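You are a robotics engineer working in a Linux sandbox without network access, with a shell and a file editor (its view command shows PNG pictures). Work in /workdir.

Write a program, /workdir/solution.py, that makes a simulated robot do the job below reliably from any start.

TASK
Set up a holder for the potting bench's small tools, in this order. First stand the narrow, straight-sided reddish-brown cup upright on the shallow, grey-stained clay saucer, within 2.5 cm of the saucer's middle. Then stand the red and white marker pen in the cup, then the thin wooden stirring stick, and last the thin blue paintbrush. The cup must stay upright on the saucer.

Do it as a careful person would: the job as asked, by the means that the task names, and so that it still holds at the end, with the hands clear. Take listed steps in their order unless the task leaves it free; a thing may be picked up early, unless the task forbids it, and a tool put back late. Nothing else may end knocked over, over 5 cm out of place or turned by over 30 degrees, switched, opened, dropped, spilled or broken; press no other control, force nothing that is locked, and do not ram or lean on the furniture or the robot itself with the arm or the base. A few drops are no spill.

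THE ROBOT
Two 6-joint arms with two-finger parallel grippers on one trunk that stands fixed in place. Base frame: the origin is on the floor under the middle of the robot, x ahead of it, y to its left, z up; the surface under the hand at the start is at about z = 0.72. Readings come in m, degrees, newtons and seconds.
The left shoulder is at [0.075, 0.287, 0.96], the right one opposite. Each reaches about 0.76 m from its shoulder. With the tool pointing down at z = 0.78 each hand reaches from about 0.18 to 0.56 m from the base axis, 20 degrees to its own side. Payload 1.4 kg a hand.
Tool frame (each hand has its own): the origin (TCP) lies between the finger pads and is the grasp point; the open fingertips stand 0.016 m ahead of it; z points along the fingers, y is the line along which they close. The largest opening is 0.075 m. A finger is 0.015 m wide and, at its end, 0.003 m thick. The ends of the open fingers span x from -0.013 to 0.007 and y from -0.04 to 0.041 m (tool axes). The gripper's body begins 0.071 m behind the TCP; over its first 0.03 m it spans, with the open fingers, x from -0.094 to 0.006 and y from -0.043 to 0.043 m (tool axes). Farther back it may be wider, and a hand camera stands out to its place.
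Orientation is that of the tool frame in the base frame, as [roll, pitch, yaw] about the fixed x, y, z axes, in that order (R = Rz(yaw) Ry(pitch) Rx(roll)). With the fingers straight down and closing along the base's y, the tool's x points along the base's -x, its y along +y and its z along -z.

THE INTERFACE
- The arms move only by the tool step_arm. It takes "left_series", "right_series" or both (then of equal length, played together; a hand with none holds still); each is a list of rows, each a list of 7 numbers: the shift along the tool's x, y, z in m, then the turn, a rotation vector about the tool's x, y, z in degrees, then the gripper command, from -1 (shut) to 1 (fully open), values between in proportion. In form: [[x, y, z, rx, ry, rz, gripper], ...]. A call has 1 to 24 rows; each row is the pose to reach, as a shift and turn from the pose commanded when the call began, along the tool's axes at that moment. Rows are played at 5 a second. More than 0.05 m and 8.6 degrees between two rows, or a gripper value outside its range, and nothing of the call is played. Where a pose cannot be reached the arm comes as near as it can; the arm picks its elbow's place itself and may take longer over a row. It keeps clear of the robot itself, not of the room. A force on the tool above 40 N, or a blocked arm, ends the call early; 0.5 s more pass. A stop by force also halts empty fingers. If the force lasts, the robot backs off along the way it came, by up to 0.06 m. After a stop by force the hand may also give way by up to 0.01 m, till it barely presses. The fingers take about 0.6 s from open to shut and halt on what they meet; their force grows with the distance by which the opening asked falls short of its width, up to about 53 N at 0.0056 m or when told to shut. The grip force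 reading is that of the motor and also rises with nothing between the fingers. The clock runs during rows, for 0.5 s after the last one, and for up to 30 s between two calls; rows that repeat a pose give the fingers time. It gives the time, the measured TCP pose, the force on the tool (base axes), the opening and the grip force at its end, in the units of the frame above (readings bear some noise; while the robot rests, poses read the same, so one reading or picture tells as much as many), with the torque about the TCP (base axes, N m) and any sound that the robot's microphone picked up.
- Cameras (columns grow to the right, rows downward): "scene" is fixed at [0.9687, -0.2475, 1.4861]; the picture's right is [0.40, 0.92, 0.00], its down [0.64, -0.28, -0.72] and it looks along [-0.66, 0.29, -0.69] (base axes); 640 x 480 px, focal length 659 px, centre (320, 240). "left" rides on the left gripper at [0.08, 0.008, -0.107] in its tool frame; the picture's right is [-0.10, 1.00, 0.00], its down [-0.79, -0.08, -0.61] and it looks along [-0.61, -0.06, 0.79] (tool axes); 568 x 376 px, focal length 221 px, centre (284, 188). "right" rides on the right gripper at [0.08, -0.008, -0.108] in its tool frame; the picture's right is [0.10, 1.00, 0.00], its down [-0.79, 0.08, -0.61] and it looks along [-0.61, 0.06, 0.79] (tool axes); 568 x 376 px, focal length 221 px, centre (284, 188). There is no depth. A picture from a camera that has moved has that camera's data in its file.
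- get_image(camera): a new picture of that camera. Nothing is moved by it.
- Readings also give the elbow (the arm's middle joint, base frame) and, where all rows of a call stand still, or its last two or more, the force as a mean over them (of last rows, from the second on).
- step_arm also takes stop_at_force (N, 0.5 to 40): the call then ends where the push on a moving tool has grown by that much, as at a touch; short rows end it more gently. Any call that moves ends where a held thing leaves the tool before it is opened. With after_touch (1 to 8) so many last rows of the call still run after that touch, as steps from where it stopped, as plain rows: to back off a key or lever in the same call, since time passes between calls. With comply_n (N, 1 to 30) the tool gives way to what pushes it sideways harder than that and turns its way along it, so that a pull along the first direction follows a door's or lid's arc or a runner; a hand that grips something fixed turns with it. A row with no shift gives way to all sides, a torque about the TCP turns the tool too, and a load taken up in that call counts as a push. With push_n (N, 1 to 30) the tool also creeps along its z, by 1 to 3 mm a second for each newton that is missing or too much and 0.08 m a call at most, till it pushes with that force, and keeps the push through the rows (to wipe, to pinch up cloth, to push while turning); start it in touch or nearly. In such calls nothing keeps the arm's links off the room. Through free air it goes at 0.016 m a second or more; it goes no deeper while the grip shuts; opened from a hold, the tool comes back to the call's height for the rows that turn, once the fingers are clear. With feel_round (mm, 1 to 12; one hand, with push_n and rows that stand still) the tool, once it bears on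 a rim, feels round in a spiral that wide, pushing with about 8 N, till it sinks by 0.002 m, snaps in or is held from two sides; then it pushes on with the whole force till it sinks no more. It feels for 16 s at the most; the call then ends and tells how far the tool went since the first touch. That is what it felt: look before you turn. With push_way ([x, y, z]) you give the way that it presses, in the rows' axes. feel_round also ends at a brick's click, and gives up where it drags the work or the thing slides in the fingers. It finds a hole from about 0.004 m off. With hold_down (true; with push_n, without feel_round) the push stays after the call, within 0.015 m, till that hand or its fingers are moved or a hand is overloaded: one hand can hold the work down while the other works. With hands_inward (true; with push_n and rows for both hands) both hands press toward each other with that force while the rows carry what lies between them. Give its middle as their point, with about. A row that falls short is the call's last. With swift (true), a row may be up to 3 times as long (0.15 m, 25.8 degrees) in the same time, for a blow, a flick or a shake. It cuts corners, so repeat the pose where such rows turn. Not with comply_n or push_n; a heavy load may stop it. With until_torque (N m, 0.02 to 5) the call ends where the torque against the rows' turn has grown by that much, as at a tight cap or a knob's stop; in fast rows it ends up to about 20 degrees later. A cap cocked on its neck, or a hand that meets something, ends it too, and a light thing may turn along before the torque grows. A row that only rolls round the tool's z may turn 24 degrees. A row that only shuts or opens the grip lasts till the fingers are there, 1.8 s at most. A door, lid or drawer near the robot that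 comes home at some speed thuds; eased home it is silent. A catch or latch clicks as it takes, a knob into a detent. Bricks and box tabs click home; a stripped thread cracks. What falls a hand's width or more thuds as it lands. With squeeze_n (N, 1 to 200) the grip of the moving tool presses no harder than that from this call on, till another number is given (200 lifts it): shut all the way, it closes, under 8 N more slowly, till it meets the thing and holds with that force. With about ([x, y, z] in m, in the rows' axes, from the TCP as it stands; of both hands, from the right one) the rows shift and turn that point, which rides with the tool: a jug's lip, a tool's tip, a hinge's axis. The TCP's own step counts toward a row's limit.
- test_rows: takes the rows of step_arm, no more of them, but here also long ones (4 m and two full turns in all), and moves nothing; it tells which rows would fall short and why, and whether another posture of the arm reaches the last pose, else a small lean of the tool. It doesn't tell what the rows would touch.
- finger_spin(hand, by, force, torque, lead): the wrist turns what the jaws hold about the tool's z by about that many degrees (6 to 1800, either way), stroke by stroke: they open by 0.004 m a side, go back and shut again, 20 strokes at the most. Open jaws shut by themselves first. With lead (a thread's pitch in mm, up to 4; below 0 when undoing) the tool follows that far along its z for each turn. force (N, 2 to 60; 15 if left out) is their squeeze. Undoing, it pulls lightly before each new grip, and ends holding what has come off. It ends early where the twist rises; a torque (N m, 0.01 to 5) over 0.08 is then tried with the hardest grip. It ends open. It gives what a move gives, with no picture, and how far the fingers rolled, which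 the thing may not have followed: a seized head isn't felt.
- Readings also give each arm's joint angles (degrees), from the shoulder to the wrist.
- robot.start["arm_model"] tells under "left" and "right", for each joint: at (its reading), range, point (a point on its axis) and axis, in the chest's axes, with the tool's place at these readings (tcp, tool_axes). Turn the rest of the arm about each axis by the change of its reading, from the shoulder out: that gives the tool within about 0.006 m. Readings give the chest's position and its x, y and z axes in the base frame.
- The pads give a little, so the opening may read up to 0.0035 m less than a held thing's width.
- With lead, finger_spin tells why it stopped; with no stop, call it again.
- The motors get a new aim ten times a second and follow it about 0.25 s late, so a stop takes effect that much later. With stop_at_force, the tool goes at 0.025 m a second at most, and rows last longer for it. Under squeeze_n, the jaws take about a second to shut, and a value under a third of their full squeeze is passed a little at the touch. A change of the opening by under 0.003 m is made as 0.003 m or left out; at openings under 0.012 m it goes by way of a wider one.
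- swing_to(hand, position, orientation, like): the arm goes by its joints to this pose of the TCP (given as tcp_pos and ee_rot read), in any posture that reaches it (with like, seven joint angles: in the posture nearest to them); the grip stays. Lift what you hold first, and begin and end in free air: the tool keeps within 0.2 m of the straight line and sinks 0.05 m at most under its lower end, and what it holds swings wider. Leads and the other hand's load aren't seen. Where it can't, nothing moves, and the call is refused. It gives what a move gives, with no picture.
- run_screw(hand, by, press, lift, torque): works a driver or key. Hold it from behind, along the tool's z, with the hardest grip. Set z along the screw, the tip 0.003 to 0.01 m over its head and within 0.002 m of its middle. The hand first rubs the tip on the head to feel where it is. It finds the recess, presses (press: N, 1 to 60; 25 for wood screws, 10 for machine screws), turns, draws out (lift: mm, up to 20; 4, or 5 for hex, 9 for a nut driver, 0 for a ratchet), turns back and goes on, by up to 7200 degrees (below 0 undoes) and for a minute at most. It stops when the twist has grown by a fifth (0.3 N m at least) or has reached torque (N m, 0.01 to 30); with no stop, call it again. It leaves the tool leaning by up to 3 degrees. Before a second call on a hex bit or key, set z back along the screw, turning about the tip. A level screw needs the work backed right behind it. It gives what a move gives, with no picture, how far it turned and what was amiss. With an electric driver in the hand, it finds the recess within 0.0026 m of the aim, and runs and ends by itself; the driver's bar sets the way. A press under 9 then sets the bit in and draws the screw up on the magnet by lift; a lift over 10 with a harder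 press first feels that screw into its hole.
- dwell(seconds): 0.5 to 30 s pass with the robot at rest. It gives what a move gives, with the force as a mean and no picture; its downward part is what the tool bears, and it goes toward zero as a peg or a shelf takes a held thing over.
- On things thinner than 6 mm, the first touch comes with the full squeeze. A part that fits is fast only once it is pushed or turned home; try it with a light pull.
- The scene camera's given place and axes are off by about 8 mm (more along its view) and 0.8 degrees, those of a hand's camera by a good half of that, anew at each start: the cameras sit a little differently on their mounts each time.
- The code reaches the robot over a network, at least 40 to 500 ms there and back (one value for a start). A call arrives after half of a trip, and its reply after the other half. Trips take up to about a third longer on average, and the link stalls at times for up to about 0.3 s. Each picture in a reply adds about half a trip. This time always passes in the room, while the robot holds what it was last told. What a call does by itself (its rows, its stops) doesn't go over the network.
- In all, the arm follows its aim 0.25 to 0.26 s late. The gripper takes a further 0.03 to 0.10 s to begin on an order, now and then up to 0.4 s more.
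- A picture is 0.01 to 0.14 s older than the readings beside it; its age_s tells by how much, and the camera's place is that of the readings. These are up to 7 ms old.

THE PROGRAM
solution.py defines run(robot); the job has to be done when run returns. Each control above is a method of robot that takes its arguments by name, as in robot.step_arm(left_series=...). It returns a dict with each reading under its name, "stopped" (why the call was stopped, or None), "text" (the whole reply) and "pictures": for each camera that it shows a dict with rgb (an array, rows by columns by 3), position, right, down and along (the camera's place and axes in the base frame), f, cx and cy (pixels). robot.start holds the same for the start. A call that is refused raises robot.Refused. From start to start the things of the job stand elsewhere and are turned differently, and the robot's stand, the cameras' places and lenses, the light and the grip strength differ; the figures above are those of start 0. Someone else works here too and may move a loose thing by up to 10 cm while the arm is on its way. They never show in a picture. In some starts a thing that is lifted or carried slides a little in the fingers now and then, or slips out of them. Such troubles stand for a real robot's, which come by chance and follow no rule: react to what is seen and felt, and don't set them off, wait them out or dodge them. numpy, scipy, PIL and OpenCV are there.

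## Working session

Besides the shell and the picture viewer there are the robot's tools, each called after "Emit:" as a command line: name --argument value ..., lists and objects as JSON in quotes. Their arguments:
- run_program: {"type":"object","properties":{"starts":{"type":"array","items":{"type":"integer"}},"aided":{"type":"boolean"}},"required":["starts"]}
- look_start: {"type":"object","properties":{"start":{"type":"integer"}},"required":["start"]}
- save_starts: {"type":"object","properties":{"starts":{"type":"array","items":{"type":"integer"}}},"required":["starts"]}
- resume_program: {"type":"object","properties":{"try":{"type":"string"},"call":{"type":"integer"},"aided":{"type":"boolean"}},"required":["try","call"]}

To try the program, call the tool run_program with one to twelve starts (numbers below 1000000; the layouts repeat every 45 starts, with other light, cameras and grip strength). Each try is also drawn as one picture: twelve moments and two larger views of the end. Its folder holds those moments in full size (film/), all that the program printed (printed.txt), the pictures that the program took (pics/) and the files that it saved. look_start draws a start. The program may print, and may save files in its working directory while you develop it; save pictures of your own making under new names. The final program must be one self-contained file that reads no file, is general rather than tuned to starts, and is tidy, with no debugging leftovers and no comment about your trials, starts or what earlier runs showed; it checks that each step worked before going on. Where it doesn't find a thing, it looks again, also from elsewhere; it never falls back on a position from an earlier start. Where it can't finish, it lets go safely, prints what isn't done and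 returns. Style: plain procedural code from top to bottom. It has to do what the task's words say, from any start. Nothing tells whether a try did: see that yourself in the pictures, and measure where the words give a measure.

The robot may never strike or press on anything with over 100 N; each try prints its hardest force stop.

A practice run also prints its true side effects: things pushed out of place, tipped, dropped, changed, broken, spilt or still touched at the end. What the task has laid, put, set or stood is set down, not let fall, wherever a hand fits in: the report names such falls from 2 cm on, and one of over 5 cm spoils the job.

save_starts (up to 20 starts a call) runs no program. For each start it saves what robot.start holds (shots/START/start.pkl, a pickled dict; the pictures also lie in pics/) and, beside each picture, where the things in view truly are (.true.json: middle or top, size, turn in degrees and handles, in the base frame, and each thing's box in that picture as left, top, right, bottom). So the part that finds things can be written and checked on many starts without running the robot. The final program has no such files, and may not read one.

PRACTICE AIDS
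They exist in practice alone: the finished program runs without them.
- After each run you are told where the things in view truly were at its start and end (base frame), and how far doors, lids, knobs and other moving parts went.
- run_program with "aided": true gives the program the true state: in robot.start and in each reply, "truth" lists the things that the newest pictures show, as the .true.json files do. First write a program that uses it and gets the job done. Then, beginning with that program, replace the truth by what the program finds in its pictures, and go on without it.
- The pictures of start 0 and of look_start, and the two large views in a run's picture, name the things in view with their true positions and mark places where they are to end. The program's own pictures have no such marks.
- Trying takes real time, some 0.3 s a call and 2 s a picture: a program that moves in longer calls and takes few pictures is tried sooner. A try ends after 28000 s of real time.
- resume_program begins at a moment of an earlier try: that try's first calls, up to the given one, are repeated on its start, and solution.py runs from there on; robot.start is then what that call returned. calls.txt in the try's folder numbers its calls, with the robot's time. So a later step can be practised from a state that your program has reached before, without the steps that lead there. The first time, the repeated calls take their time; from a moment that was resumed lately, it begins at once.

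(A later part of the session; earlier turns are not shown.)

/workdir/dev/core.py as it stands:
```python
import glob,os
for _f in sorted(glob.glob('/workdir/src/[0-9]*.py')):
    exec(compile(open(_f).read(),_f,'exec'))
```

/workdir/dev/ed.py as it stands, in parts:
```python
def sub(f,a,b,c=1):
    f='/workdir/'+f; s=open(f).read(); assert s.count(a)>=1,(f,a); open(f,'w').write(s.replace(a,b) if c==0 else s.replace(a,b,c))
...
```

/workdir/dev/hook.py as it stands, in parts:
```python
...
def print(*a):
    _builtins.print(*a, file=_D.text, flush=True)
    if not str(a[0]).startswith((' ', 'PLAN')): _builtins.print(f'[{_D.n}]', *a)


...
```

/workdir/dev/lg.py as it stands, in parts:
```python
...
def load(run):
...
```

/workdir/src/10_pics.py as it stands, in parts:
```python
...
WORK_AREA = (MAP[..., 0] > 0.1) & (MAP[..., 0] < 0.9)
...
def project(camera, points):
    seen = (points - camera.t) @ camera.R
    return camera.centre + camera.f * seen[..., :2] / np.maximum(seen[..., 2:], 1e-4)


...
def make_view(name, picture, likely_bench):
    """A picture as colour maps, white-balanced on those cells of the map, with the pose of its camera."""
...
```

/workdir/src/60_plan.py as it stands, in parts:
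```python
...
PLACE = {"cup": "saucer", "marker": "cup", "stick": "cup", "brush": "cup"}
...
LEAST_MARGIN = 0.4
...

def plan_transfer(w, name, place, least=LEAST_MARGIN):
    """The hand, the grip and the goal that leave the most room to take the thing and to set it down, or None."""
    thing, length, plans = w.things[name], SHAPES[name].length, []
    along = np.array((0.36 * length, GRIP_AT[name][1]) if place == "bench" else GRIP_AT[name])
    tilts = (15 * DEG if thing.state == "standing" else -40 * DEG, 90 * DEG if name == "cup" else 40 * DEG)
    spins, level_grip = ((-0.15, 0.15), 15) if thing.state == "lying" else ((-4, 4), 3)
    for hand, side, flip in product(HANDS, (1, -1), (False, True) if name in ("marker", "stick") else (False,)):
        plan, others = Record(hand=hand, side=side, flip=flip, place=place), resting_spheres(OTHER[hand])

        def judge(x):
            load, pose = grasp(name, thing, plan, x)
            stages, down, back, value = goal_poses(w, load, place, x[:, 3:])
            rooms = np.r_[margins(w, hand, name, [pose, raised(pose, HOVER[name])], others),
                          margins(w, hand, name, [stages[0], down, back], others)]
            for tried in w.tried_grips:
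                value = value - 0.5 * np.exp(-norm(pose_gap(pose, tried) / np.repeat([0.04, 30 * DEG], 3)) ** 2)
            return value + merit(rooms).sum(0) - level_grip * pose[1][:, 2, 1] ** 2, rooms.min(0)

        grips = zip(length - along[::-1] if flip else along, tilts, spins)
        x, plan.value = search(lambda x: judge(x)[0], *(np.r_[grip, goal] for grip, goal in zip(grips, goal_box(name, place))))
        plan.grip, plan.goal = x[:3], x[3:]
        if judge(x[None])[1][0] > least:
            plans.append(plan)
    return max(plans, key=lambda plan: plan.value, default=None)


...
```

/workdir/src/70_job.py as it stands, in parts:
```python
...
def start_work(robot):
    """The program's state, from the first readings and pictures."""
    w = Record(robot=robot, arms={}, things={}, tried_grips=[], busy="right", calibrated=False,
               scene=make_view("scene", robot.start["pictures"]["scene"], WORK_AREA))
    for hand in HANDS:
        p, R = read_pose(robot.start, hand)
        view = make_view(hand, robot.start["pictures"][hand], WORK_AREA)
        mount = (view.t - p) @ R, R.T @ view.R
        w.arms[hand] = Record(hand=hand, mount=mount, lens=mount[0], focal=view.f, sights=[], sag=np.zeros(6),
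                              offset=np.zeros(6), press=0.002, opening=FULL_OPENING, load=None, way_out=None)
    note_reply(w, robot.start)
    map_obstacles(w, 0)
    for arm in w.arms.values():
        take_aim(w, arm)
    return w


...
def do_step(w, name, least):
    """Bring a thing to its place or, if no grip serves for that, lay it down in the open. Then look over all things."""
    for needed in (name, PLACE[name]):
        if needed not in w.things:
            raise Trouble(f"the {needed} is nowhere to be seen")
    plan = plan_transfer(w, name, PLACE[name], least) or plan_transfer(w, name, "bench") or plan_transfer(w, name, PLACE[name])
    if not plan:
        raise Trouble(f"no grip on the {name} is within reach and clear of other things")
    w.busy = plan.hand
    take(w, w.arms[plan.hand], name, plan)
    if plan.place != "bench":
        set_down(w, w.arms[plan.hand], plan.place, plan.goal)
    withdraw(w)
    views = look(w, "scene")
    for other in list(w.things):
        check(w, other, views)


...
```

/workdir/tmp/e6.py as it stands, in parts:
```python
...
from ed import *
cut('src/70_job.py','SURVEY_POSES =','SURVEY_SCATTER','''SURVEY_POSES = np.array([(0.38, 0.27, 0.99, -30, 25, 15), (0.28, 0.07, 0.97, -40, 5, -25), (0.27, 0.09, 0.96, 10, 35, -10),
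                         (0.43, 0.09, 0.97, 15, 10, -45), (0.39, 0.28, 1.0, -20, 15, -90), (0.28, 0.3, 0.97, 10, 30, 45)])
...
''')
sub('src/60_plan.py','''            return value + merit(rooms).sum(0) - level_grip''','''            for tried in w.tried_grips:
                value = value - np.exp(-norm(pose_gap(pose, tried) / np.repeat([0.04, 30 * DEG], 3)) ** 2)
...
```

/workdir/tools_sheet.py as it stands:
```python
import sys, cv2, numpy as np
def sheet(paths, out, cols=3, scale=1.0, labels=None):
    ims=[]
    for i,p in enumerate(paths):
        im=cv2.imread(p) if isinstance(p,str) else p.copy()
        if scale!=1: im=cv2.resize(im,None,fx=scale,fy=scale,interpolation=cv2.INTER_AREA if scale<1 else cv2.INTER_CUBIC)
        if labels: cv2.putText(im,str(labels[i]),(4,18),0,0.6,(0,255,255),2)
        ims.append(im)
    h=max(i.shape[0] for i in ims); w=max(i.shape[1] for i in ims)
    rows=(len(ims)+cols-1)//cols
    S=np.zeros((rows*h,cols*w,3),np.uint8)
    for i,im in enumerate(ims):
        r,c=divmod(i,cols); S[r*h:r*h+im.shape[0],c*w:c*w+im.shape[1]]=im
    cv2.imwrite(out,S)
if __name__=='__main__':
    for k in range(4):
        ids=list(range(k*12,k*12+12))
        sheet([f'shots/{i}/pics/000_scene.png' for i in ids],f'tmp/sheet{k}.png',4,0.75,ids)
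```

View /workdir/tmp/a.png

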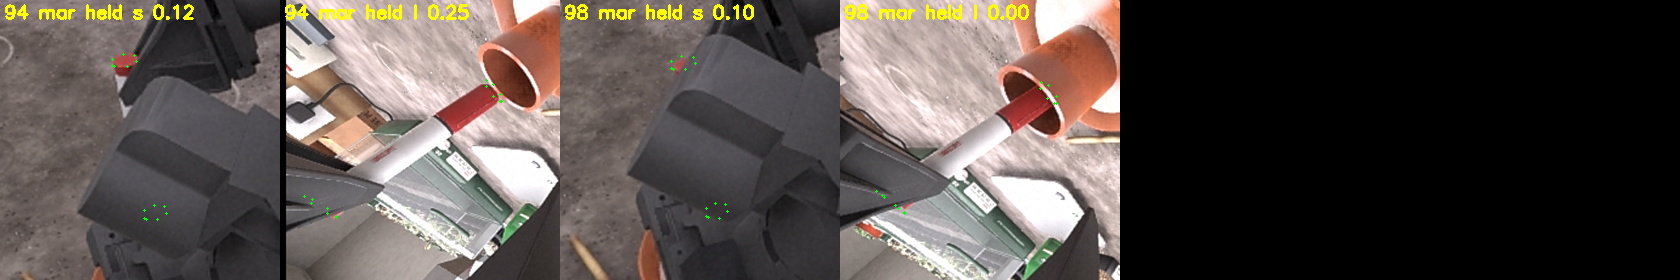

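```bash
cd /workdir; python3 - <<'E'
import sys; sys.path.insert(0,'dev')
from ed import *
sub('src/60_plan.py','def plan_transfer(w, name, place, least=LEAST_MARGIN):','def plan_transfer(w, name, place, least):')
sub('src/70_job.py','''    plan = plan_transfer(w, name, PLACE[name], least) or plan_transfer(w, name, "bench") or plan_transfer(w, name, PLACE[name])
    if not plan:
''','''    plan = (plan_transfer(w, name, PLACE[name], least) or plan_transfer(w, name, "bench", w.tightest)
            or plan_transfer(w, name, PLACE[name], w.tightest))
    if not plan:
        w.tightest *= 0.75
''')
sub('src/70_job.py','''tried_grips=[], busy="right", calibrated=False,''','''tried_grips=[], tightest=LEAST_MARGIN, busy="right", calibrated=False,''')
E
dev/build.sh final; cp solution.py tmp/final_v1.py; grep -nE "truth|open\(|pickle|print\(|start [0-9]|TODO|debug" solution.py; sed -n '/^def find_load/,$p' solution.py | sed -n '1,15p;75,125p'
```

```text
1425 solution.py
1423:            print(f"Interrupted: {trouble}.")
1425:    print(f"Not in place: {', '.join(undone)}." if undone else "The cup stands on the saucer with the three tools in it.")
def find_load(arm, views, rim=BENCH):
    """Note how the load now sits in the hand, from its part above that rim; returns whether the views show it.

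    The fingers hide much of the cup, and it has the saucer's colour, so less of its outline will do.
    """
    p, R = true_pose(arm)
    found = find_close(arm.load.name, views, load_pose(arm), p, R[:, 1], rim + 0.002 - load_bottom(arm))
    seen = found.quality > (SEEN if arm.load.name in RODS else SEEN / 2)
    if seen:
        arm.load.foot, arm.load.axis = (found.foot - p) @ R, found.axis @ R
    return seen


def lift(w, arm):
    """Raise the load clear of the bench, and higher if it is seen to have slid in the fingers."""
        goal = plan_goal(w, arm, place, goal)
        above = goal_poses(w, arm.load, place, goal)[0][0]
        if norm(above[0] - true_pose(arm)[0]) < 0.04 and has_room(w, arm, above, 0.5):
            travel(w, arm, above)
            arm.way_out = above
            return goal
    raise Trouble(f"the {name} cannot be brought to the {place}")


def enter(w, arm, place, goal):
    """Line the load up just above the rim of its place, dip it in and make sure that it is inside.

    With its lower end hidden it can seem to have slid down, and would be let go too high, so such a slide is not counted.
    """
    load = arm.load
    entry = goal_poses(w, load, place, goal)[0][1]
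    for _ in range(4):
        move_straight(w, arm, entry, pace=0.2, tolerance=0.0025)
        watch(w, arm, place)
        _, entry, inside = goal_poses(w, load, place, goal)[0]
        if norm((lower_end(load, entry) - lower_end(load, true_pose(arm)))[:2]) < (0.004 if place == "cup" else 0.008):
            break
    else:
        raise Trouble(f"the {load.name} cannot be lined up with the {place}")
    depth, foot = lower_end(load, inside)[2], load.foot
    move_straight(w, arm, inside, pace=0.2, touching=True)
    watch(w, arm, place)
    downward = load.axis if load.flip else -load.axis
    load.foot = load.foot - max((load.foot - foot) @ downward, 0) * downward
    end = lower_end(load, true_pose(arm))
    if norm((end - w.things[place].foot)[:2]) > CUP_BORE or end[2] > depth + 0.017:
        raise Trouble(f"the {load.name} did not go into the {place}")


def set_down(w, arm, place, goal):
    """Stand the load in its place, and make sure that it and all that was done before still stand."""
    name = arm.load.name
    goal = bring(w, arm, place, goal)
    enter(w, arm, place, goal)
    release(w, arm, *goal_poses(w, arm.load, place, goal)[1:3], "in cup" if place == "cup" else "standing")
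    views = look(w, "scene", OTHER[arm.hand])
    for placed in ORDER[:ORDER.index(name) + 1]:
        check(w, placed, views, 0.03)


def withdraw(w):
    """Back the working hand out of wherever it is, put down what it holds, and park both hands."""
    arm = w.arms[w.busy]
    if arm.load and not holds(arm, arm.load.name):
        arm.load, arm.way_out = None, arm.way_out or raised(true_pose(arm), 0.03)
    if arm.way_out:
```

Emit:
run_program --starts '[450,451,452,466,468,471,472,474]' --aided false

```text
start 450: the program ran to its end; ended at 411 s after 187 calls; force stops 0; side effects: none; picture: runs/013_start450/film.png
truly, at the start (base frame, m): stick cup middle [0.54, -0.199, 0.76], turned -60.0 degrees; clay saucer middle [0.546, 0.054, 0.73], turned 152.0 degrees; marker pen middle [0.396, -0.107, 0.729], turned -98.0 degrees; stirring stick middle [0.579, 0.17, 0.724], turned -135.0 degrees; art brush middle [0.264, -0.019, 0.725], turned 25.0 degrees; mixing beaker middle [0.318, -0.601, 0.775], turned -135.0 degrees; index card middle [0.233, -0.438, 0.721], turned -128.0 degrees; sponge middle [0.12, -0.544, 0.736]; ink pad middle [0.368, -0.353, 0.728], turned -135.0 degrees; dial middle [0.513, -0.322, 0.768], turned to 0.0 degrees (shut 0.0, open 355.0); rubber stamp middle [0.421, -0.23, 0.759], turned -144.0 degrees; desk fan vanes middle [0.634, -0.527, 0.985], turned to 0.0 degrees (shut 0.0, open 180.0); kitchen timer middle [0.513, -0.322, 0.737], turned -135.0 degrees; desk fan middle [0.613, -0.563, 0.919], turned 149.0 degrees
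truly, at the end (base frame, m): stick cup middle [0.545, 0.056, 0.765], turned 35.0 degrees; clay saucer middle [0.546, 0.054, 0.73], turned 152.0 degrees; marker pen middle [0.558, 0.051, 0.796], turned 138.0 degrees; stirring stick middle [0.567, 0.065, 0.812], turned 144.0 degrees; art brush middle [0.562, 0.085, 0.828], turned 47.0 degrees; index card middle [0.233, -0.438, 0.721], turned -128.0 degrees; ink pad middle [0.368, -0.353, 0.728], turned -135.0 degrees; rubber stamp middle [0.421, -0.23, 0.759], turned -144.0 degrees; sponge middle [0.12, -0.544, 0.736]; dial middle [0.513, -0.322, 0.768], turned to 0.0 degrees (shut 0.0, open 355.0); mixing beaker middle [0.318, -0.601, 0.775], turned -135.0 degrees; kitchen timer middle [0.513, -0.322, 0.737], turned -135.0 degrees
truly, parts that move: dial turns from 0 (shut) to 355 (open) degrees: 0 at the start, 0 to 0 on the way, 0 at the end; desk fan vanes turns from 0 (shut) to 180 (open) degrees: 0 at the start, 0 to 0 on the way, 0 at the end; bench scale tare button slides from 0 (shut) to 2 (open) mm: -0 at the start, -0 to -0 on the way, -0 at the end; desk fan speed dial turns from 0 (shut) to 120 (open) degrees: 0 at the start, 0 to 0 on the way, 0 at the end; printer print key slides from 0 (shut) to 4 (open) mm: -0 at the start, -0 to -0 on the way, -0 at the end; printer power key slides from 0 (shut) to 4 (open) mm: -0 at the start, -0 to -0 on the way, -0 at the end; thermostat dial turns from 0 (shut) to 180 (open) degrees: 0 at the start, 0 to 0 on the way, 0 at the end
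The cup stands on the saucer with the three tools in it.

start 451: the program ran to its end; ended at 595 s after 249 calls; force stops 0; side effects: none; picture: runs/013_start451/film.png
truly, at the start (base frame, m): stick cup middle [0.599, 0.204, 0.76], turned -147.0 degrees; clay saucer middle [0.418, -0.076, 0.73], turned -48.0 degrees; marker pen middle [0.604, -0.129, 0.729], turned 173.0 degrees; stirring stick middle [0.325, 0.084, 0.724], turned -45.0 degrees; art brush middle [0.552, -0.285, 0.725], turned 111.0 degrees; plant mister trigger middle [0.334, 0.588, 0.9], turned to -0.0 degrees (shut 0.0, open 20.0); plant mister middle [0.361, 0.573, 0.832], turned -30.0 degrees; sown seed pan middle [0.233, 0.488, 0.74], turned -42.0 degrees; bench scale middle [0.403, 0.375, 0.729], turned -45.0 degrees; potted many-leaved echeveria middle [0.139, 0.627, 0.767], turned -46.0 degrees; bench scale tare button middle [0.381, 0.275, 0.739], slid to -0.0 (shut 0.0, open 0.002); plant pot middle [0.318, 0.7, 0.755], turned -47.0 degrees; plant pot middle [0.255, 0.764, 0.753], turned -39.0 degrees; thermostat dial middle [0.611, 0.459, 0.743], turned to 0.0 degrees (shut 0.0, open 180.0); hopper gate handle middle [0.418, 0.842, 0.859], slid to -0.0 (shut 0.0, open 0.04); propagator lid middle [0.633, 0.65, 0.859], turned to -0.0 degrees (shut 0.0, open 105.0)
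truly, at the end (base frame, m): stick cup middle [0.418, -0.079, 0.765], turned -139.0 degrees; clay saucer middle [0.418, -0.076, 0.73], turned -48.0 degrees; marker pen middle [0.428, -0.082, 0.794], turned -22.0 degrees; stirring stick middle [0.434, -0.097, 0.811], turned -127.0 degrees; art brush middle [0.385, -0.082, 0.832], turned -152.0 degrees; bench scale tare button middle [0.381, 0.275, 0.739], slid to -0.0 (shut 0.0, open 0.002); bench scale middle [0.403, 0.375, 0.729], turned -45.0 degrees
truly, parts that move: plant mister trigger turns from 0 (shut) to 20 (open) degrees: -0 at the start, -0 to -0 on the way, -0 at the end; bench scale tare button slides from 0 (shut) to 2 (open) mm: -0 at the start, -0 to -0 on the way, -0 at the end; thermostat dial turns from 0 (shut) to 180 (open) degrees: 0 at the start, 0 to 0 on the way, 0 at the end; hopper gate handle slides from 0 (shut) to 40 (open) mm: -0 at the start, -0 to -0 on the way, -0 at the end; propagator lid turns from 0 (shut) to 105 (open) degrees: -0 at the start, -0 to -0 on the way, -0 at the end; dial turns from 0 (shut) to 355 (open) degrees: 0 at the start, 0 to 0 on the way, 0 at the end; printer power key slides from 0 (shut) to 4 (open) mm: -0 at the start, -0 to -0 on the way, -0 at the end; propagator vent slides from 0 (shut) to 45 (open) mm: 0 at the start, 0 to 0 on the way, 0 at the end
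Interrupted: the cup has moved.
The cup stands on the saucer with the three tools in it.

start 452: the program ran to its end; ended at 422 s after 186 calls; force stops 0; side effects: none; picture: runs/013_start452/film.png
truly, at the start (base frame, m): stick cup middle [0.537, -0.17, 0.76], turned -27.0 degrees; clay saucer middle [0.601, -0.013, 0.73], turned -74.0 degrees; marker pen middle [0.375, -0.19, 0.729], turned 134.0 degrees; stirring stick middle [0.615, 0.135, 0.724], turned -135.0 degrees; art brush middle [0.336, 0.019, 0.725], turned -112.0 degrees; rubber stamp middle [0.456, -0.265, 0.759], turned -144.0 degrees; ink pad middle [0.403, -0.389, 0.728], turned -135.0 degrees; dial middle [0.548, -0.357, 0.768], turned to 0.0 degrees (shut 0.0, open 355.0); index card middle [0.269, -0.474, 0.721], turned -128.0 degrees; kitchen timer middle [0.548, -0.357, 0.737], turned -135.0 degrees
truly, at the end (base frame, m): stick cup middle [0.603, -0.013, 0.765], turned 19.0 degrees; clay saucer middle [0.601, -0.013, 0.73], turned -74.0 degrees; marker pen middle [0.615, -0.021, 0.795], turned -27.0 degrees; stirring stick middle [0.596, 0.009, 0.811], turned 126.0 degrees; art brush middle [0.622, -0.013, 0.839], turned -51.0 degrees; index card middle [0.269, -0.474, 0.721], turned -128.0 degrees; ink pad middle [0.403, -0.389, 0.728], turned -135.0 degrees; rubber stamp middle [0.456, -0.265, 0.759], turned -144.0 degrees; sponge middle [0.156, -0.58, 0.736]; dial middle [0.548, -0.357, 0.768], turned to 0.0 degrees (shut 0.0, open 355.0); mixing beaker middle [0.354, -0.636, 0.775], turned -135.0 degrees; kitchen timer middle [0.548, -0.357, 0.737], turned -135.0 degrees
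truly, parts that move: dial turns from 0 (shut) to 355 (open) degrees: 0 at the start, 0 to 0 on the way, 0 at the end; desk fan vanes turns from 0 (shut) to 180 (open) degrees: 0 at the start, 0 to 0 on the way, 0 at the end; desk fan speed dial turns from 0 (shut) to 120 (open) degrees: 0 at the start, 0 to 0 on the way, 0 at the end; bench scale tare button slides from 0 (shut) to 2 (open) mm: -0 at the start, -0 to -0 on the way, -0 at the end; thermostat dial turns from 0 (shut) to 180 (open) degrees: 0 at the start, 0 to 0 on the way, 0 at the end
The cup stands on the saucer with the three tools in it.

start 466: the program ran to its end; ended at 716 s after 277 calls; force stops 0; side effects: none; picture: runs/013_start466/film.png
truly, at the start (base frame, m): stick cup middle [0.714, -0.12, 0.76], turned -137.0 degrees; clay saucer middle [0.536, 0.055, 0.73], turned -33.0 degrees; marker pen middle [0.301, -0.11, 0.729], turned 88.0 degrees; stirring stick middle [0.579, 0.17, 0.724], turned -135.0 degrees; art brush middle [0.433, -0.008, 0.725], turned -53.0 degrees; rubber stamp middle [0.421, -0.23, 0.759], turned -144.0 degrees; ink pad middle [0.368, -0.353, 0.728], turned -135.0 degrees; dial middle [0.513, -0.322, 0.768], turned to 0.0 degrees (shut 0.0, open 355.0); kitchen timer middle [0.513, -0.322, 0.737], turned -135.0 degrees; index card middle [0.233, -0.438, 0.721], turned -128.0 degrees
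truly, at the end (base frame, m): stick cup middle [0.54, 0.06, 0.765], turned -113.0 degrees; clay saucer middle [0.536, 0.055, 0.73], turned -33.0 degrees; marker pen middle [0.551, 0.052, 0.796], turned 148.0 degrees; stirring stick middle [0.517, 0.064, 0.811], turned -19.0 degrees; art brush middle [0.554, 0.058, 0.837], turned 12.0 degrees; index card middle [0.233, -0.438, 0.721], turned -128.0 degrees; ink pad middle [0.368, -0.353, 0.728], turned -135.0 degrees; rubber stamp middle [0.421, -0.23, 0.759], turned -144.0 degrees; dial middle [0.513, -0.322, 0.768], turned to 0.0 degrees (shut 0.0, open 355.0); mixing beaker middle [0.318, -0.601, 0.775], turned -135.0 degrees; kitchen timer middle [0.513, -0.322, 0.737], turned -135.0 degrees
truly, parts that move: dial turns from 0 (shut) to 355 (open) degrees: 0 at the start, 0 to 0 on the way, 0 at the end; bench scale tare button slides from 0 (shut) to 2 (open) mm: -0 at the start, -0 to -0 on the way, -0 at the end; desk fan vanes turns from 0 (shut) to 180 (open) degrees: 0 at the start, 0 to 0 on the way, 0 at the end; desk fan speed dial turns from 0 (shut) to 120 (open) degrees: 0 at the start, 0 to 0 on the way, 0 at the end; printer print key slides from 0 (shut) to 4 (open) mm: -0 at the start, -0 to -0 on the way, -0 at the end; propagator vent slides from 0 (shut) to 45 (open) mm: 0 at the start, 0 to 0 on the way, 0 at the end; thermostat dial turns from 0 (shut) to 180 (open) degrees: 0 at the start, 0 to 0 on the way, 0 at the end; printer power key slides from 0 (shut) to 4 (open) mm: -0 at the start, -0 to -0 on the way, -0 at the end
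Interrupted: the right arm stopped: stopped in row 16 (right hand): the held thing left the tool; the commanded pose is now the measured one.
Interrupted: the left arm stopped: stopped in row 10 (left hand): the held thing left the tool; the commanded pose is now the measured one.
The cup stands on the saucer with the three tools in it.

start 468: the program ran to its end; ended at 621 s after 246 calls; force stops 0; side effects: none; picture: runs/013_start468/film.png
truly, at the start (base frame, m): stick cup middle [0.527, -0.138, 0.76], turned -58.0 degrees; clay saucer middle [0.502, 0.096, 0.73], turned -123.0 degrees; marker pen middle [0.368, -0.139, 0.729], turned -14.0 degrees; stirring stick middle [0.579, 0.17, 0.724], turned -135.0 degrees; art brush middle [0.297, -0.034, 0.725], turned -140.0 degrees; rubber stamp middle [0.421, -0.23, 0.759], turned -144.0 degrees; ink pad middle [0.368, -0.353, 0.728], turned -135.0 degrees; dial middle [0.513, -0.322, 0.768], turned to 0.0 degrees (shut 0.0, open 355.0); kitchen timer middle [0.513, -0.322, 0.737], turned -135.0 degrees; index card middle [0.233, -0.438, 0.721], turned -128.0 degrees
truly, at the end (base frame, m): stick cup middle [0.501, 0.099, 0.765], turned -21.0 degrees; clay saucer middle [0.502, 0.096, 0.73], turned -123.0 degrees; marker pen middle [0.508, 0.086, 0.795], turned -83.0 degrees; stirring stick middle [0.508, 0.122, 0.81], turned 161.0 degrees; art brush middle [0.488, 0.069, 0.831], turned -87.0 degrees; index card middle [0.233, -0.438, 0.721], turned -128.0 degrees; ink pad middle [0.368, -0.353, 0.728], turned -135.0 degrees; rubber stamp middle [0.421, -0.23, 0.759], turned -144.0 degrees; sponge middle [0.12, -0.544, 0.736]; dial middle [0.513, -0.322, 0.768], turned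 to 0.0 degrees (shut 0.0, open 355.0); mixing beaker middle [0.318, -0.601, 0.775], turned -135.0 degrees; kitchen timer middle [0.513, -0.322, 0.737], turned -135.0 degrees
truly, parts that move: dial turns from 0 (shut) to 355 (open) degrees: 0 at the start, 0 to 0 on the way, 0 at the end; bench scale tare button slides from 0 (shut) to 2 (open) mm: -0 at the start, -0 to -0 on the way, -0 at the end; desk fan vanes turns from 0 (shut) to 180 (open) degrees: 0 at the start, 0 to 0 on the way, 0 at the end; desk fan speed dial turns from 0 (shut) to 120 (open) degrees: 0 at the start, 0 to 0 on the way, 0 at the end; thermostat dial turns from 0 (shut) to 180 (open) degrees: 0 at the start, 0 to 0 on the way, 0 at the end; printer power key slides from 0 (shut) to 4 (open) mm: -0 at the start, -0 to -0 on the way, -0 at the end; printer print key slides from 0 (shut) to 4 (open) mm: -0 at the start, -0 to -0 on the way, -0 at the end
Interrupted: the cup has moved.
The cup stands on the saucer with the three tools in it.

start 471: the program ran to its end; ended at 572 s after 253 calls; force stops 0; side effects: none; picture: runs/013_start471/film.png
truly, at the start (base frame, m): stick cup middle [0.598, -0.262, 0.76], turned 179.0 degrees; clay saucer middle [0.502, -0.073, 0.73], turned 52.0 degrees; marker pen middle [0.305, -0.281, 0.729], turned -81.0 degrees; stirring stick middle [0.579, 0.099, 0.724], turned -135.0 degrees; art brush middle [0.268, -0.036, 0.725], turned 37.0 degrees; rubber stamp middle [0.421, -0.3, 0.759], turned -144.0 degrees; ink pad middle [0.368, -0.424, 0.728], turned -135.0 degrees; dial middle [0.513, -0.392, 0.768], turned to 0.0 degrees (shut 0.0, open 355.0); kitchen timer middle [0.513, -0.392, 0.737], turned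 -135.0 degrees; index card middle [0.233, -0.509, 0.721], turned -128.0 degrees; mixing beaker middle [0.318, -0.672, 0.775], turned -135.0 degrees; desk fan vanes middle [0.634, -0.598, 0.985], turned to 0.0 degrees (shut 0.0, open 180.0)
truly, at the end (base frame, m): stick cup middle [0.502, -0.077, 0.765], turned -148.0 degrees; clay saucer middle [0.502, -0.073, 0.73], turned 52.0 degrees; marker pen middle [0.516, -0.081, 0.797], turned 162.0 degrees; stirring stick middle [0.492, -0.099, 0.81], turned -13.0 degrees; art brush middle [0.508, -0.089, 0.836], turned -54.0 degrees; ink pad middle [0.368, -0.424, 0.728], turned -135.0 degrees; rubber stamp middle [0.421, -0.3, 0.759], turned -144.0 degrees; index card middle [0.233, -0.509, 0.721], turned -128.0 degrees; dial middle [0.513, -0.392, 0.768], turned to 0.0 degrees (shut 0.0, open 355.0); kitchen timer middle [0.513, -0.392, 0.737], turned -135.0 degrees
truly, parts that move: dial turns from 0 (shut) to 355 (open) degrees: 0 at the start, 0 to 0 on the way, 0 at the end; desk fan vanes turns from 0 (shut) to 180 (open) degrees: 0 at the start, 0 to 0 on the way, 0 at the end; bench scale tare button slides from 0 (shut) to 2 (open) mm: -0 at the start, -0 to -0 on the way, -0 at the end; desk fan speed dial turns from 0 (shut) to 120 (open) degrees: 0 at the start, 0 to 0 on the way, 0 at the end; printer print key slides from 0 (shut) to 4 (open) mm: -0 at the start, -0 to -0 on the way, -0 at the end; printer power key slides from 0 (shut) to 4 (open) mm: -0 at the start, -0 to -0 on the way, -0 at the end; thermostat dial turns from 0 (shut) to 180 (open) degrees: 0 at the start, 0 to 0 on the way, 0 at the end
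Interrupted: the cup has moved.
Interrupted: the brush is not to be seen where it should be.
The cup stands on the saucer with the three tools in it.

start 472: the program ran to its end; ended at 476 s after 216 calls; force stops 0; side effects: none; picture: runs/013_start472/film.png
truly, at the start (base frame, m): stick cup middle [0.563, -0.102, 0.76], turned 76.0 degrees; clay saucer middle [0.504, 0.073, 0.73], turned 37.0 degrees; marker pen middle [0.353, -0.04, 0.729], turned 27.0 degrees; stirring stick middle [0.579, 0.17, 0.724], turned -135.0 degrees; art brush middle [0.306, 0.033, 0.725], turned 54.0 degrees; mixing beaker middle [0.318, -0.601, 0.775], turned -135.0 degrees; index card middle [0.233, -0.438, 0.721], turned -128.0 degrees; sponge middle [0.12, -0.544, 0.736]; ink pad middle [0.368, -0.353, 0.728], turned -135.0 degrees; dial middle [0.513, -0.322, 0.768], turned to 0.0 degrees (shut 0.0, open 355.0); rubber stamp middle [0.421, -0.23, 0.759], turned -144.0 degrees; kitchen timer middle [0.513, -0.322, 0.737], turned -135.0 degrees; desk fan middle [0.613, -0.563, 0.919], turned 149.0 degrees; desk fan speed dial middle [0.649, -0.503, 0.767], turned to 0.0 degrees (shut 0.0, open 120.0)
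truly, at the end (base frame, m): stick cup middle [0.506, 0.076, 0.765], turned 120.0 degrees; clay saucer middle [0.504, 0.073, 0.73], turned 37.0 degrees; marker pen middle [0.514, 0.065, 0.796], turned 123.0 degrees; stirring stick middle [0.528, 0.066, 0.813], turned 12.0 degrees; art brush middle [0.498, 0.043, 0.829], turned -85.0 degrees; index card middle [0.233, -0.438, 0.721], turned -128.0 degrees; ink pad middle [0.368, -0.353, 0.728], turned -135.0 degrees; rubber stamp middle [0.421, -0.23, 0.759], turned -144.0 degrees; sponge middle [0.12, -0.544, 0.736]; dial middle [0.513, -0.322, 0.768], turned to 0.0 degrees (shut 0.0, open 355.0); mixing beaker middle [0.318, -0.601, 0.775], turned -135.0 degrees; kitchen timer middle [0.513, -0.322, 0.737], turned -135.0 degrees
truly, parts that move: dial turns from 0 (shut) to 355 (open) degrees: 0 at the start, 0 to 0 on the way, 0 at the end; desk fan speed dial turns from 0 (shut) to 120 (open) degrees: 0 at the start, 0 to 0 on the way, 0 at the end; bench scale tare button slides from 0 (shut) to 2 (open) mm: -0 at the start, -0 to -0 on the way, -0 at the end; desk fan vanes turns from 0 (shut) to 180 (open) degrees: 0 at the start, 0 to 0 on the way, 0 at the end; thermostat dial turns from 0 (shut) to 180 (open) degrees: 0 at the start, 0 to 0 on the way, 0 at the end
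Interrupted: the brush is not to be seen where it should be.
The cup stands on the saucer with the three tools in it.

start 474: the program ran to its end; ended at 571 s after 218 calls; force stops 0; side effects: none; picture: runs/013_start474/film.png
truly, at the start (base frame, m): stick cup middle [0.667, -0.012, 0.76], turned 122.0 degrees; clay saucer middle [0.549, 0.082, 0.73], turned 121.0 degrees; marker pen middle [0.433, -0.114, 0.729], turned 19.0 degrees; stirring stick middle [0.615, 0.206, 0.724], turned -135.0 degrees; art brush middle [0.345, 0.011, 0.725], turned 105.0 degrees; rubber stamp middle [0.456, -0.194, 0.759], turned -144.0 degrees; ink pad middle [0.403, -0.318, 0.728], turned -135.0 degrees; dial middle [0.548, -0.286, 0.768], turned to 0.0 degrees (shut 0.0, open 355.0); kitchen timer middle [0.548, -0.286, 0.737], turned -135.0 degrees; index card middle [0.269, -0.403, 0.721], turned -128.0 degrees
truly, at the end (base frame, m): stick cup middle [0.547, 0.084, 0.765], turned 134.0 degrees; clay saucer middle [0.549, 0.082, 0.73], turned 121.0 degrees; marker pen middle [0.56, 0.076, 0.796], turned -38.0 degrees; stirring stick middle [0.557, 0.062, 0.81], turned 21.0 degrees; art brush middle [0.58, 0.086, 0.829], turned -11.0 degrees; index card middle [0.269, -0.403, 0.721], turned -128.0 degrees; ink pad middle [0.403, -0.318, 0.728], turned -135.0 degrees; sponge middle [0.156, -0.509, 0.736]; rubber stamp middle [0.456, -0.194, 0.759], turned -144.0 degrees; mixing beaker middle [0.354, -0.566, 0.775], turned -135.0 degrees; dial middle [0.548, -0.286, 0.768], turned to 0.0 degrees (shut 0.0, open 355.0); kitchen timer middle [0.548, -0.286, 0.737], turned -135.0 degrees
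truly, parts that move: dial turns from 0 (shut) to 355 (open) degrees: 0 at the start, 0 to 0 on the way, 0 at the end; bench scale tare button slides from 0 (shut) to 2 (open) mm: -0 at the start, -0 to -0 on the way, -0 at the end; desk fan vanes turns from 0 (shut) to 180 (open) degrees: 0 at the start, 0 to 0 on the way, 0 at the end; desk fan speed dial turns from 0 (shut) to 120 (open) degrees: 0 at the start, 0 to 0 on the way, 0 at the end; thermostat dial turns from 0 (shut) to 180 (open) degrees: 0 at the start, 0 to 0 on the way, 0 at the end
Interrupted: the brush is not to be seen where it should be.
The cup stands on the saucer with the three tools in it.
```

```bash
cd /workdir; ls runs/013_start472/pics | head -5; ls runs/013_start472/pics | grep -c png; sed -n 1,4p runs/013_start472/calls.txt | cut -c1-200; for r in 471 472 474 466; do echo $r; ls runs/013_start$r/pics | grep png | sed 's/.png//; s/_scene/s/; s/_left/l/; s/_right/r/' | tr '\n' ' '; echo; done; grep -n "swing_to" runs/013_start466/calls.txt | cut -c1-100
```

```text
000_left.json
000_left.png
000_right.json
000_right.png
000_scene.json
105
1 1.0 s swing_to
2 1.9 s swing_to
3 4.7 s step_arm
4 7.5 s step_arm
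471
000l 000r 000s 006s 008l 011l 013l 016l 018l 022l 026r 029r 031r 034r 036r 040r 043s 046r 047s 049r 050s 054s 056l 059l 061l 064l 066l 070l 074r 076r 079r 081r 083r 087r 089s 093r 094s 098r 099s 103s 104r 109s 110l 111r 114s 115l 116r 118s 119l 120r 125s 126l 130s 133r 134s 138r 139s 143s 144r 151s 152l 153r 156s 157l 158r 160s 161l 162r 166s 167l 171s 173l 174s 176l 177s 181s 182l 189s 190r 191l 194s 195r 196l 198s 199r 200l 204s 205r 209s 211l 212s 214l 215s 219s 220l 225s 226r 227l 230s 231r 232l 234s 235r 236l 240s 241r 244s 245s 247l 249l 251l 253l 255l 258l 262r 264r 266r 268r 270r 274r 276s 
472
000l 000r 000s 006s 008l 011l 013l 016l 018l 022l 026r 029r 031r 034r 036r 040r 043s 046r 047s 049r 050s 055s 056r 060s 061l 062r 065s 066l 067r 069s 070l 071r 077s 078l 083s 087l 088s 090l 091s 095s 096l 102s 103r 104l 107s 108r 109l 111s 112r 113l 117s 118r 123s 125l 126s 128l 129s 133s 134l 142s 143r 144l 149s 150r 151l 154s 155r 156l 158s 159r 160l 164s 165r 170s 172l 173s 177l 178s 182s 183l 189s 190r 191l 194s 195r 196l 198s 199r 200l 204s 205r 208s 209s 211l 213l 215l 217l 219l 222l 225r 227r 229r 231r 235r 237s 
474
000l 000r 000s 006s 008l 011l 014l 016l 019l 023l 027r 030r 032r 035r 038r 042r 045s 049r 050s 055r 056s 061s 062r 067s 068l 069r 074s 075l 076r 078s 079l 080r 086s 087l 093s 096r 097s 099r 100s 104s 105r 111s 112l 113r 116s 117l 118r 120s 121l 122r 126s 127l 132s 134l 135s 137l 138s 143s 144l 151s 152r 153l 156s 157r 158l 160s 161r 162l 166s 167r 173s 176r 177s 179r 180s 184s 185r 191s 192l 193r 197s 198l 199r 201s 202l 203r 207s 208l 212s 213s 215l 217l 219l 221l 223l 227l 230r 232r 234r 236r 239r 242r 244s 
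466
000l 000r 000s 008s 010l 013l 015l 018l 021l 025l 029r 031r 034r 036r 039r 043r 046s 050r 051s 053r 054s 059s 060r 064s 065l 066r 071s 072l 073r 075s 076l 077r 083s 084l 089s 093r 094s 096r 097s 101s 102r 109s 111l 113l 116l 118l 120l 124l 127r 130r 132r 134r 136r 140r 142s 146l 147s 151l 152s 156s 157l 163s 164r 165l 168s 169r 170l 172s 173r 174l 178s 179r 183s 185l 186s 188l 189s 197s 199l 201l 203l 205l 209l 212r 214r 216r 219r 221r 224r 226s 228l 229s 233l 234s 238s 239l 245s 246r 247l 250s 251r 252l 254s 255r 256l 260s 261r 266s 269r 270s 272r 273s 277s 278r 283s 284l 285r 288s 289l 290r 292s 293l 294r 298s 299l 303s 
1:1 1.1 s swing_to
2:2 2.1 s swing_to
87:87 226.8 s swing_to
169:169 440.6 s swing_to
```

View /workdir/runs/013_start466/film.png

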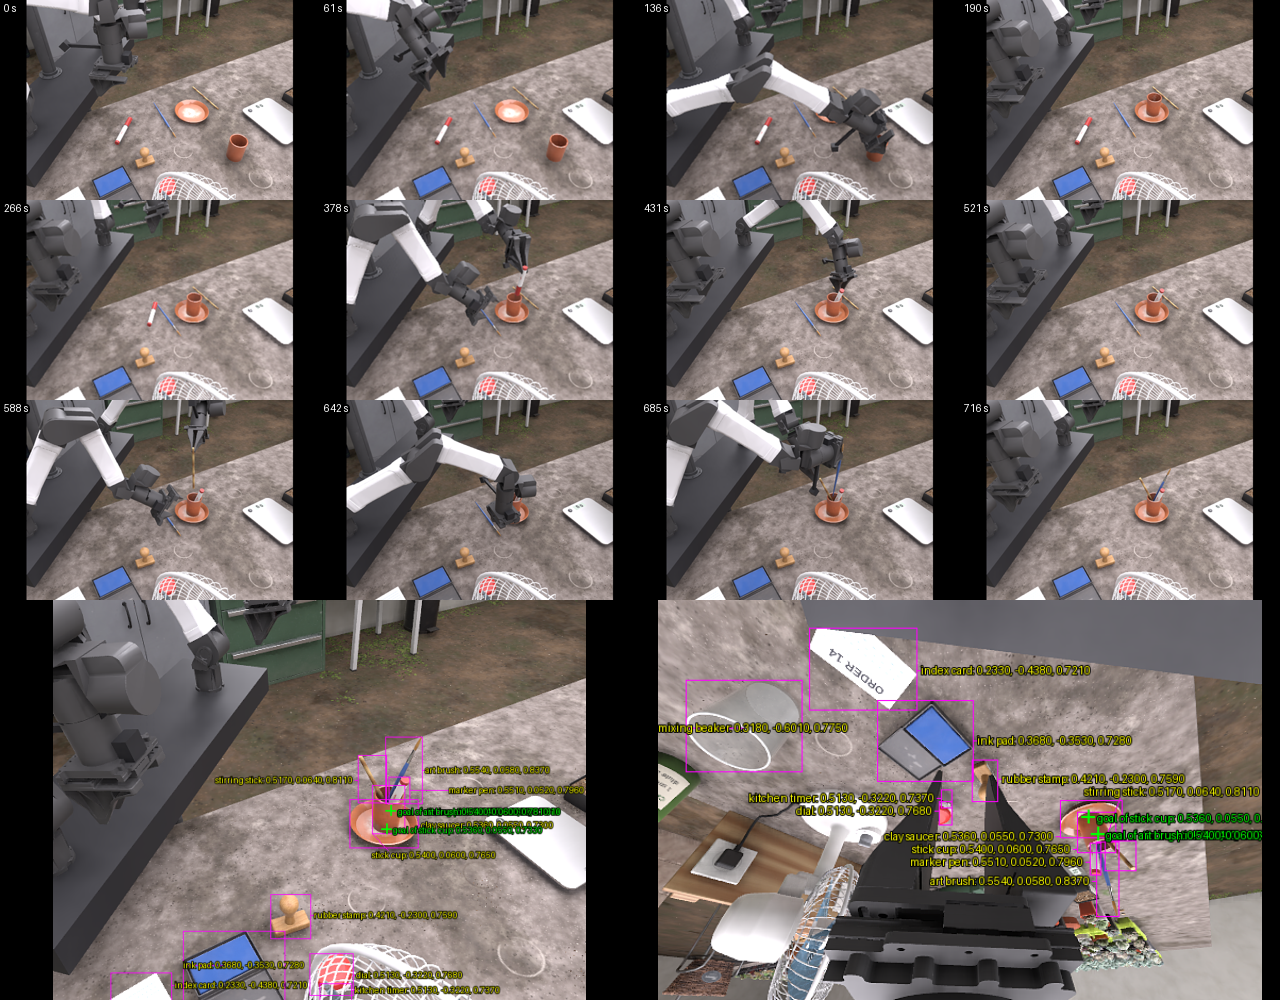

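```bash
cd /workdir; cat > tmp/s.py <<'E'
import sys; sys.path.insert(0,'/workdir/dev')
from lg import *
import json
ims=[]
for r,n,c in ((471,244,(0.502,-0.077)),(472,208,(0.506,0.076)),(474,212,(0.547,0.084))):
    f=f'/workdir/runs/013_start{r}/pics/{n:03d}_scene'
    im=cv2.imread(f+'.png'); j=json.load(open(f'/workdir/runs/013_start{r}/pics/000_scene.json'))
    if r==471: print(j)
    P=dict(rgb=im[...,::-1].copy(),**{k:j[k] for k in j if k in('position','right','down','along','f','cx','cy')})
    try:
        v=make_view('scene',P,WORK_AREA); uv=project(v,np.r_[c,0.83])
    except Exception as e: print(e); uv=(320,240)
    ims.append(cv2.resize(cv2.getRectSubPix(im,(160,160),(float(uv[0]),float(uv[1]))),(480,480),interpolation=cv2.INTER_CUBIC))
cv2.imwrite('/workdir/tmp/a.png',np.hstack(ims))
E
python3 tmp/s.py
```

```text
{'position': [0.7368, -0.4946, 1.52], 'right': [0.7744, 0.6327, 0.0], 'down': [0.503, -0.6156, -0.6066], 'along': [-0.3838, 0.4698, -0.795], 'f': 529.4, 'cx': 320.0, 'cy': 240.0, 'age_s': 0.103}
```

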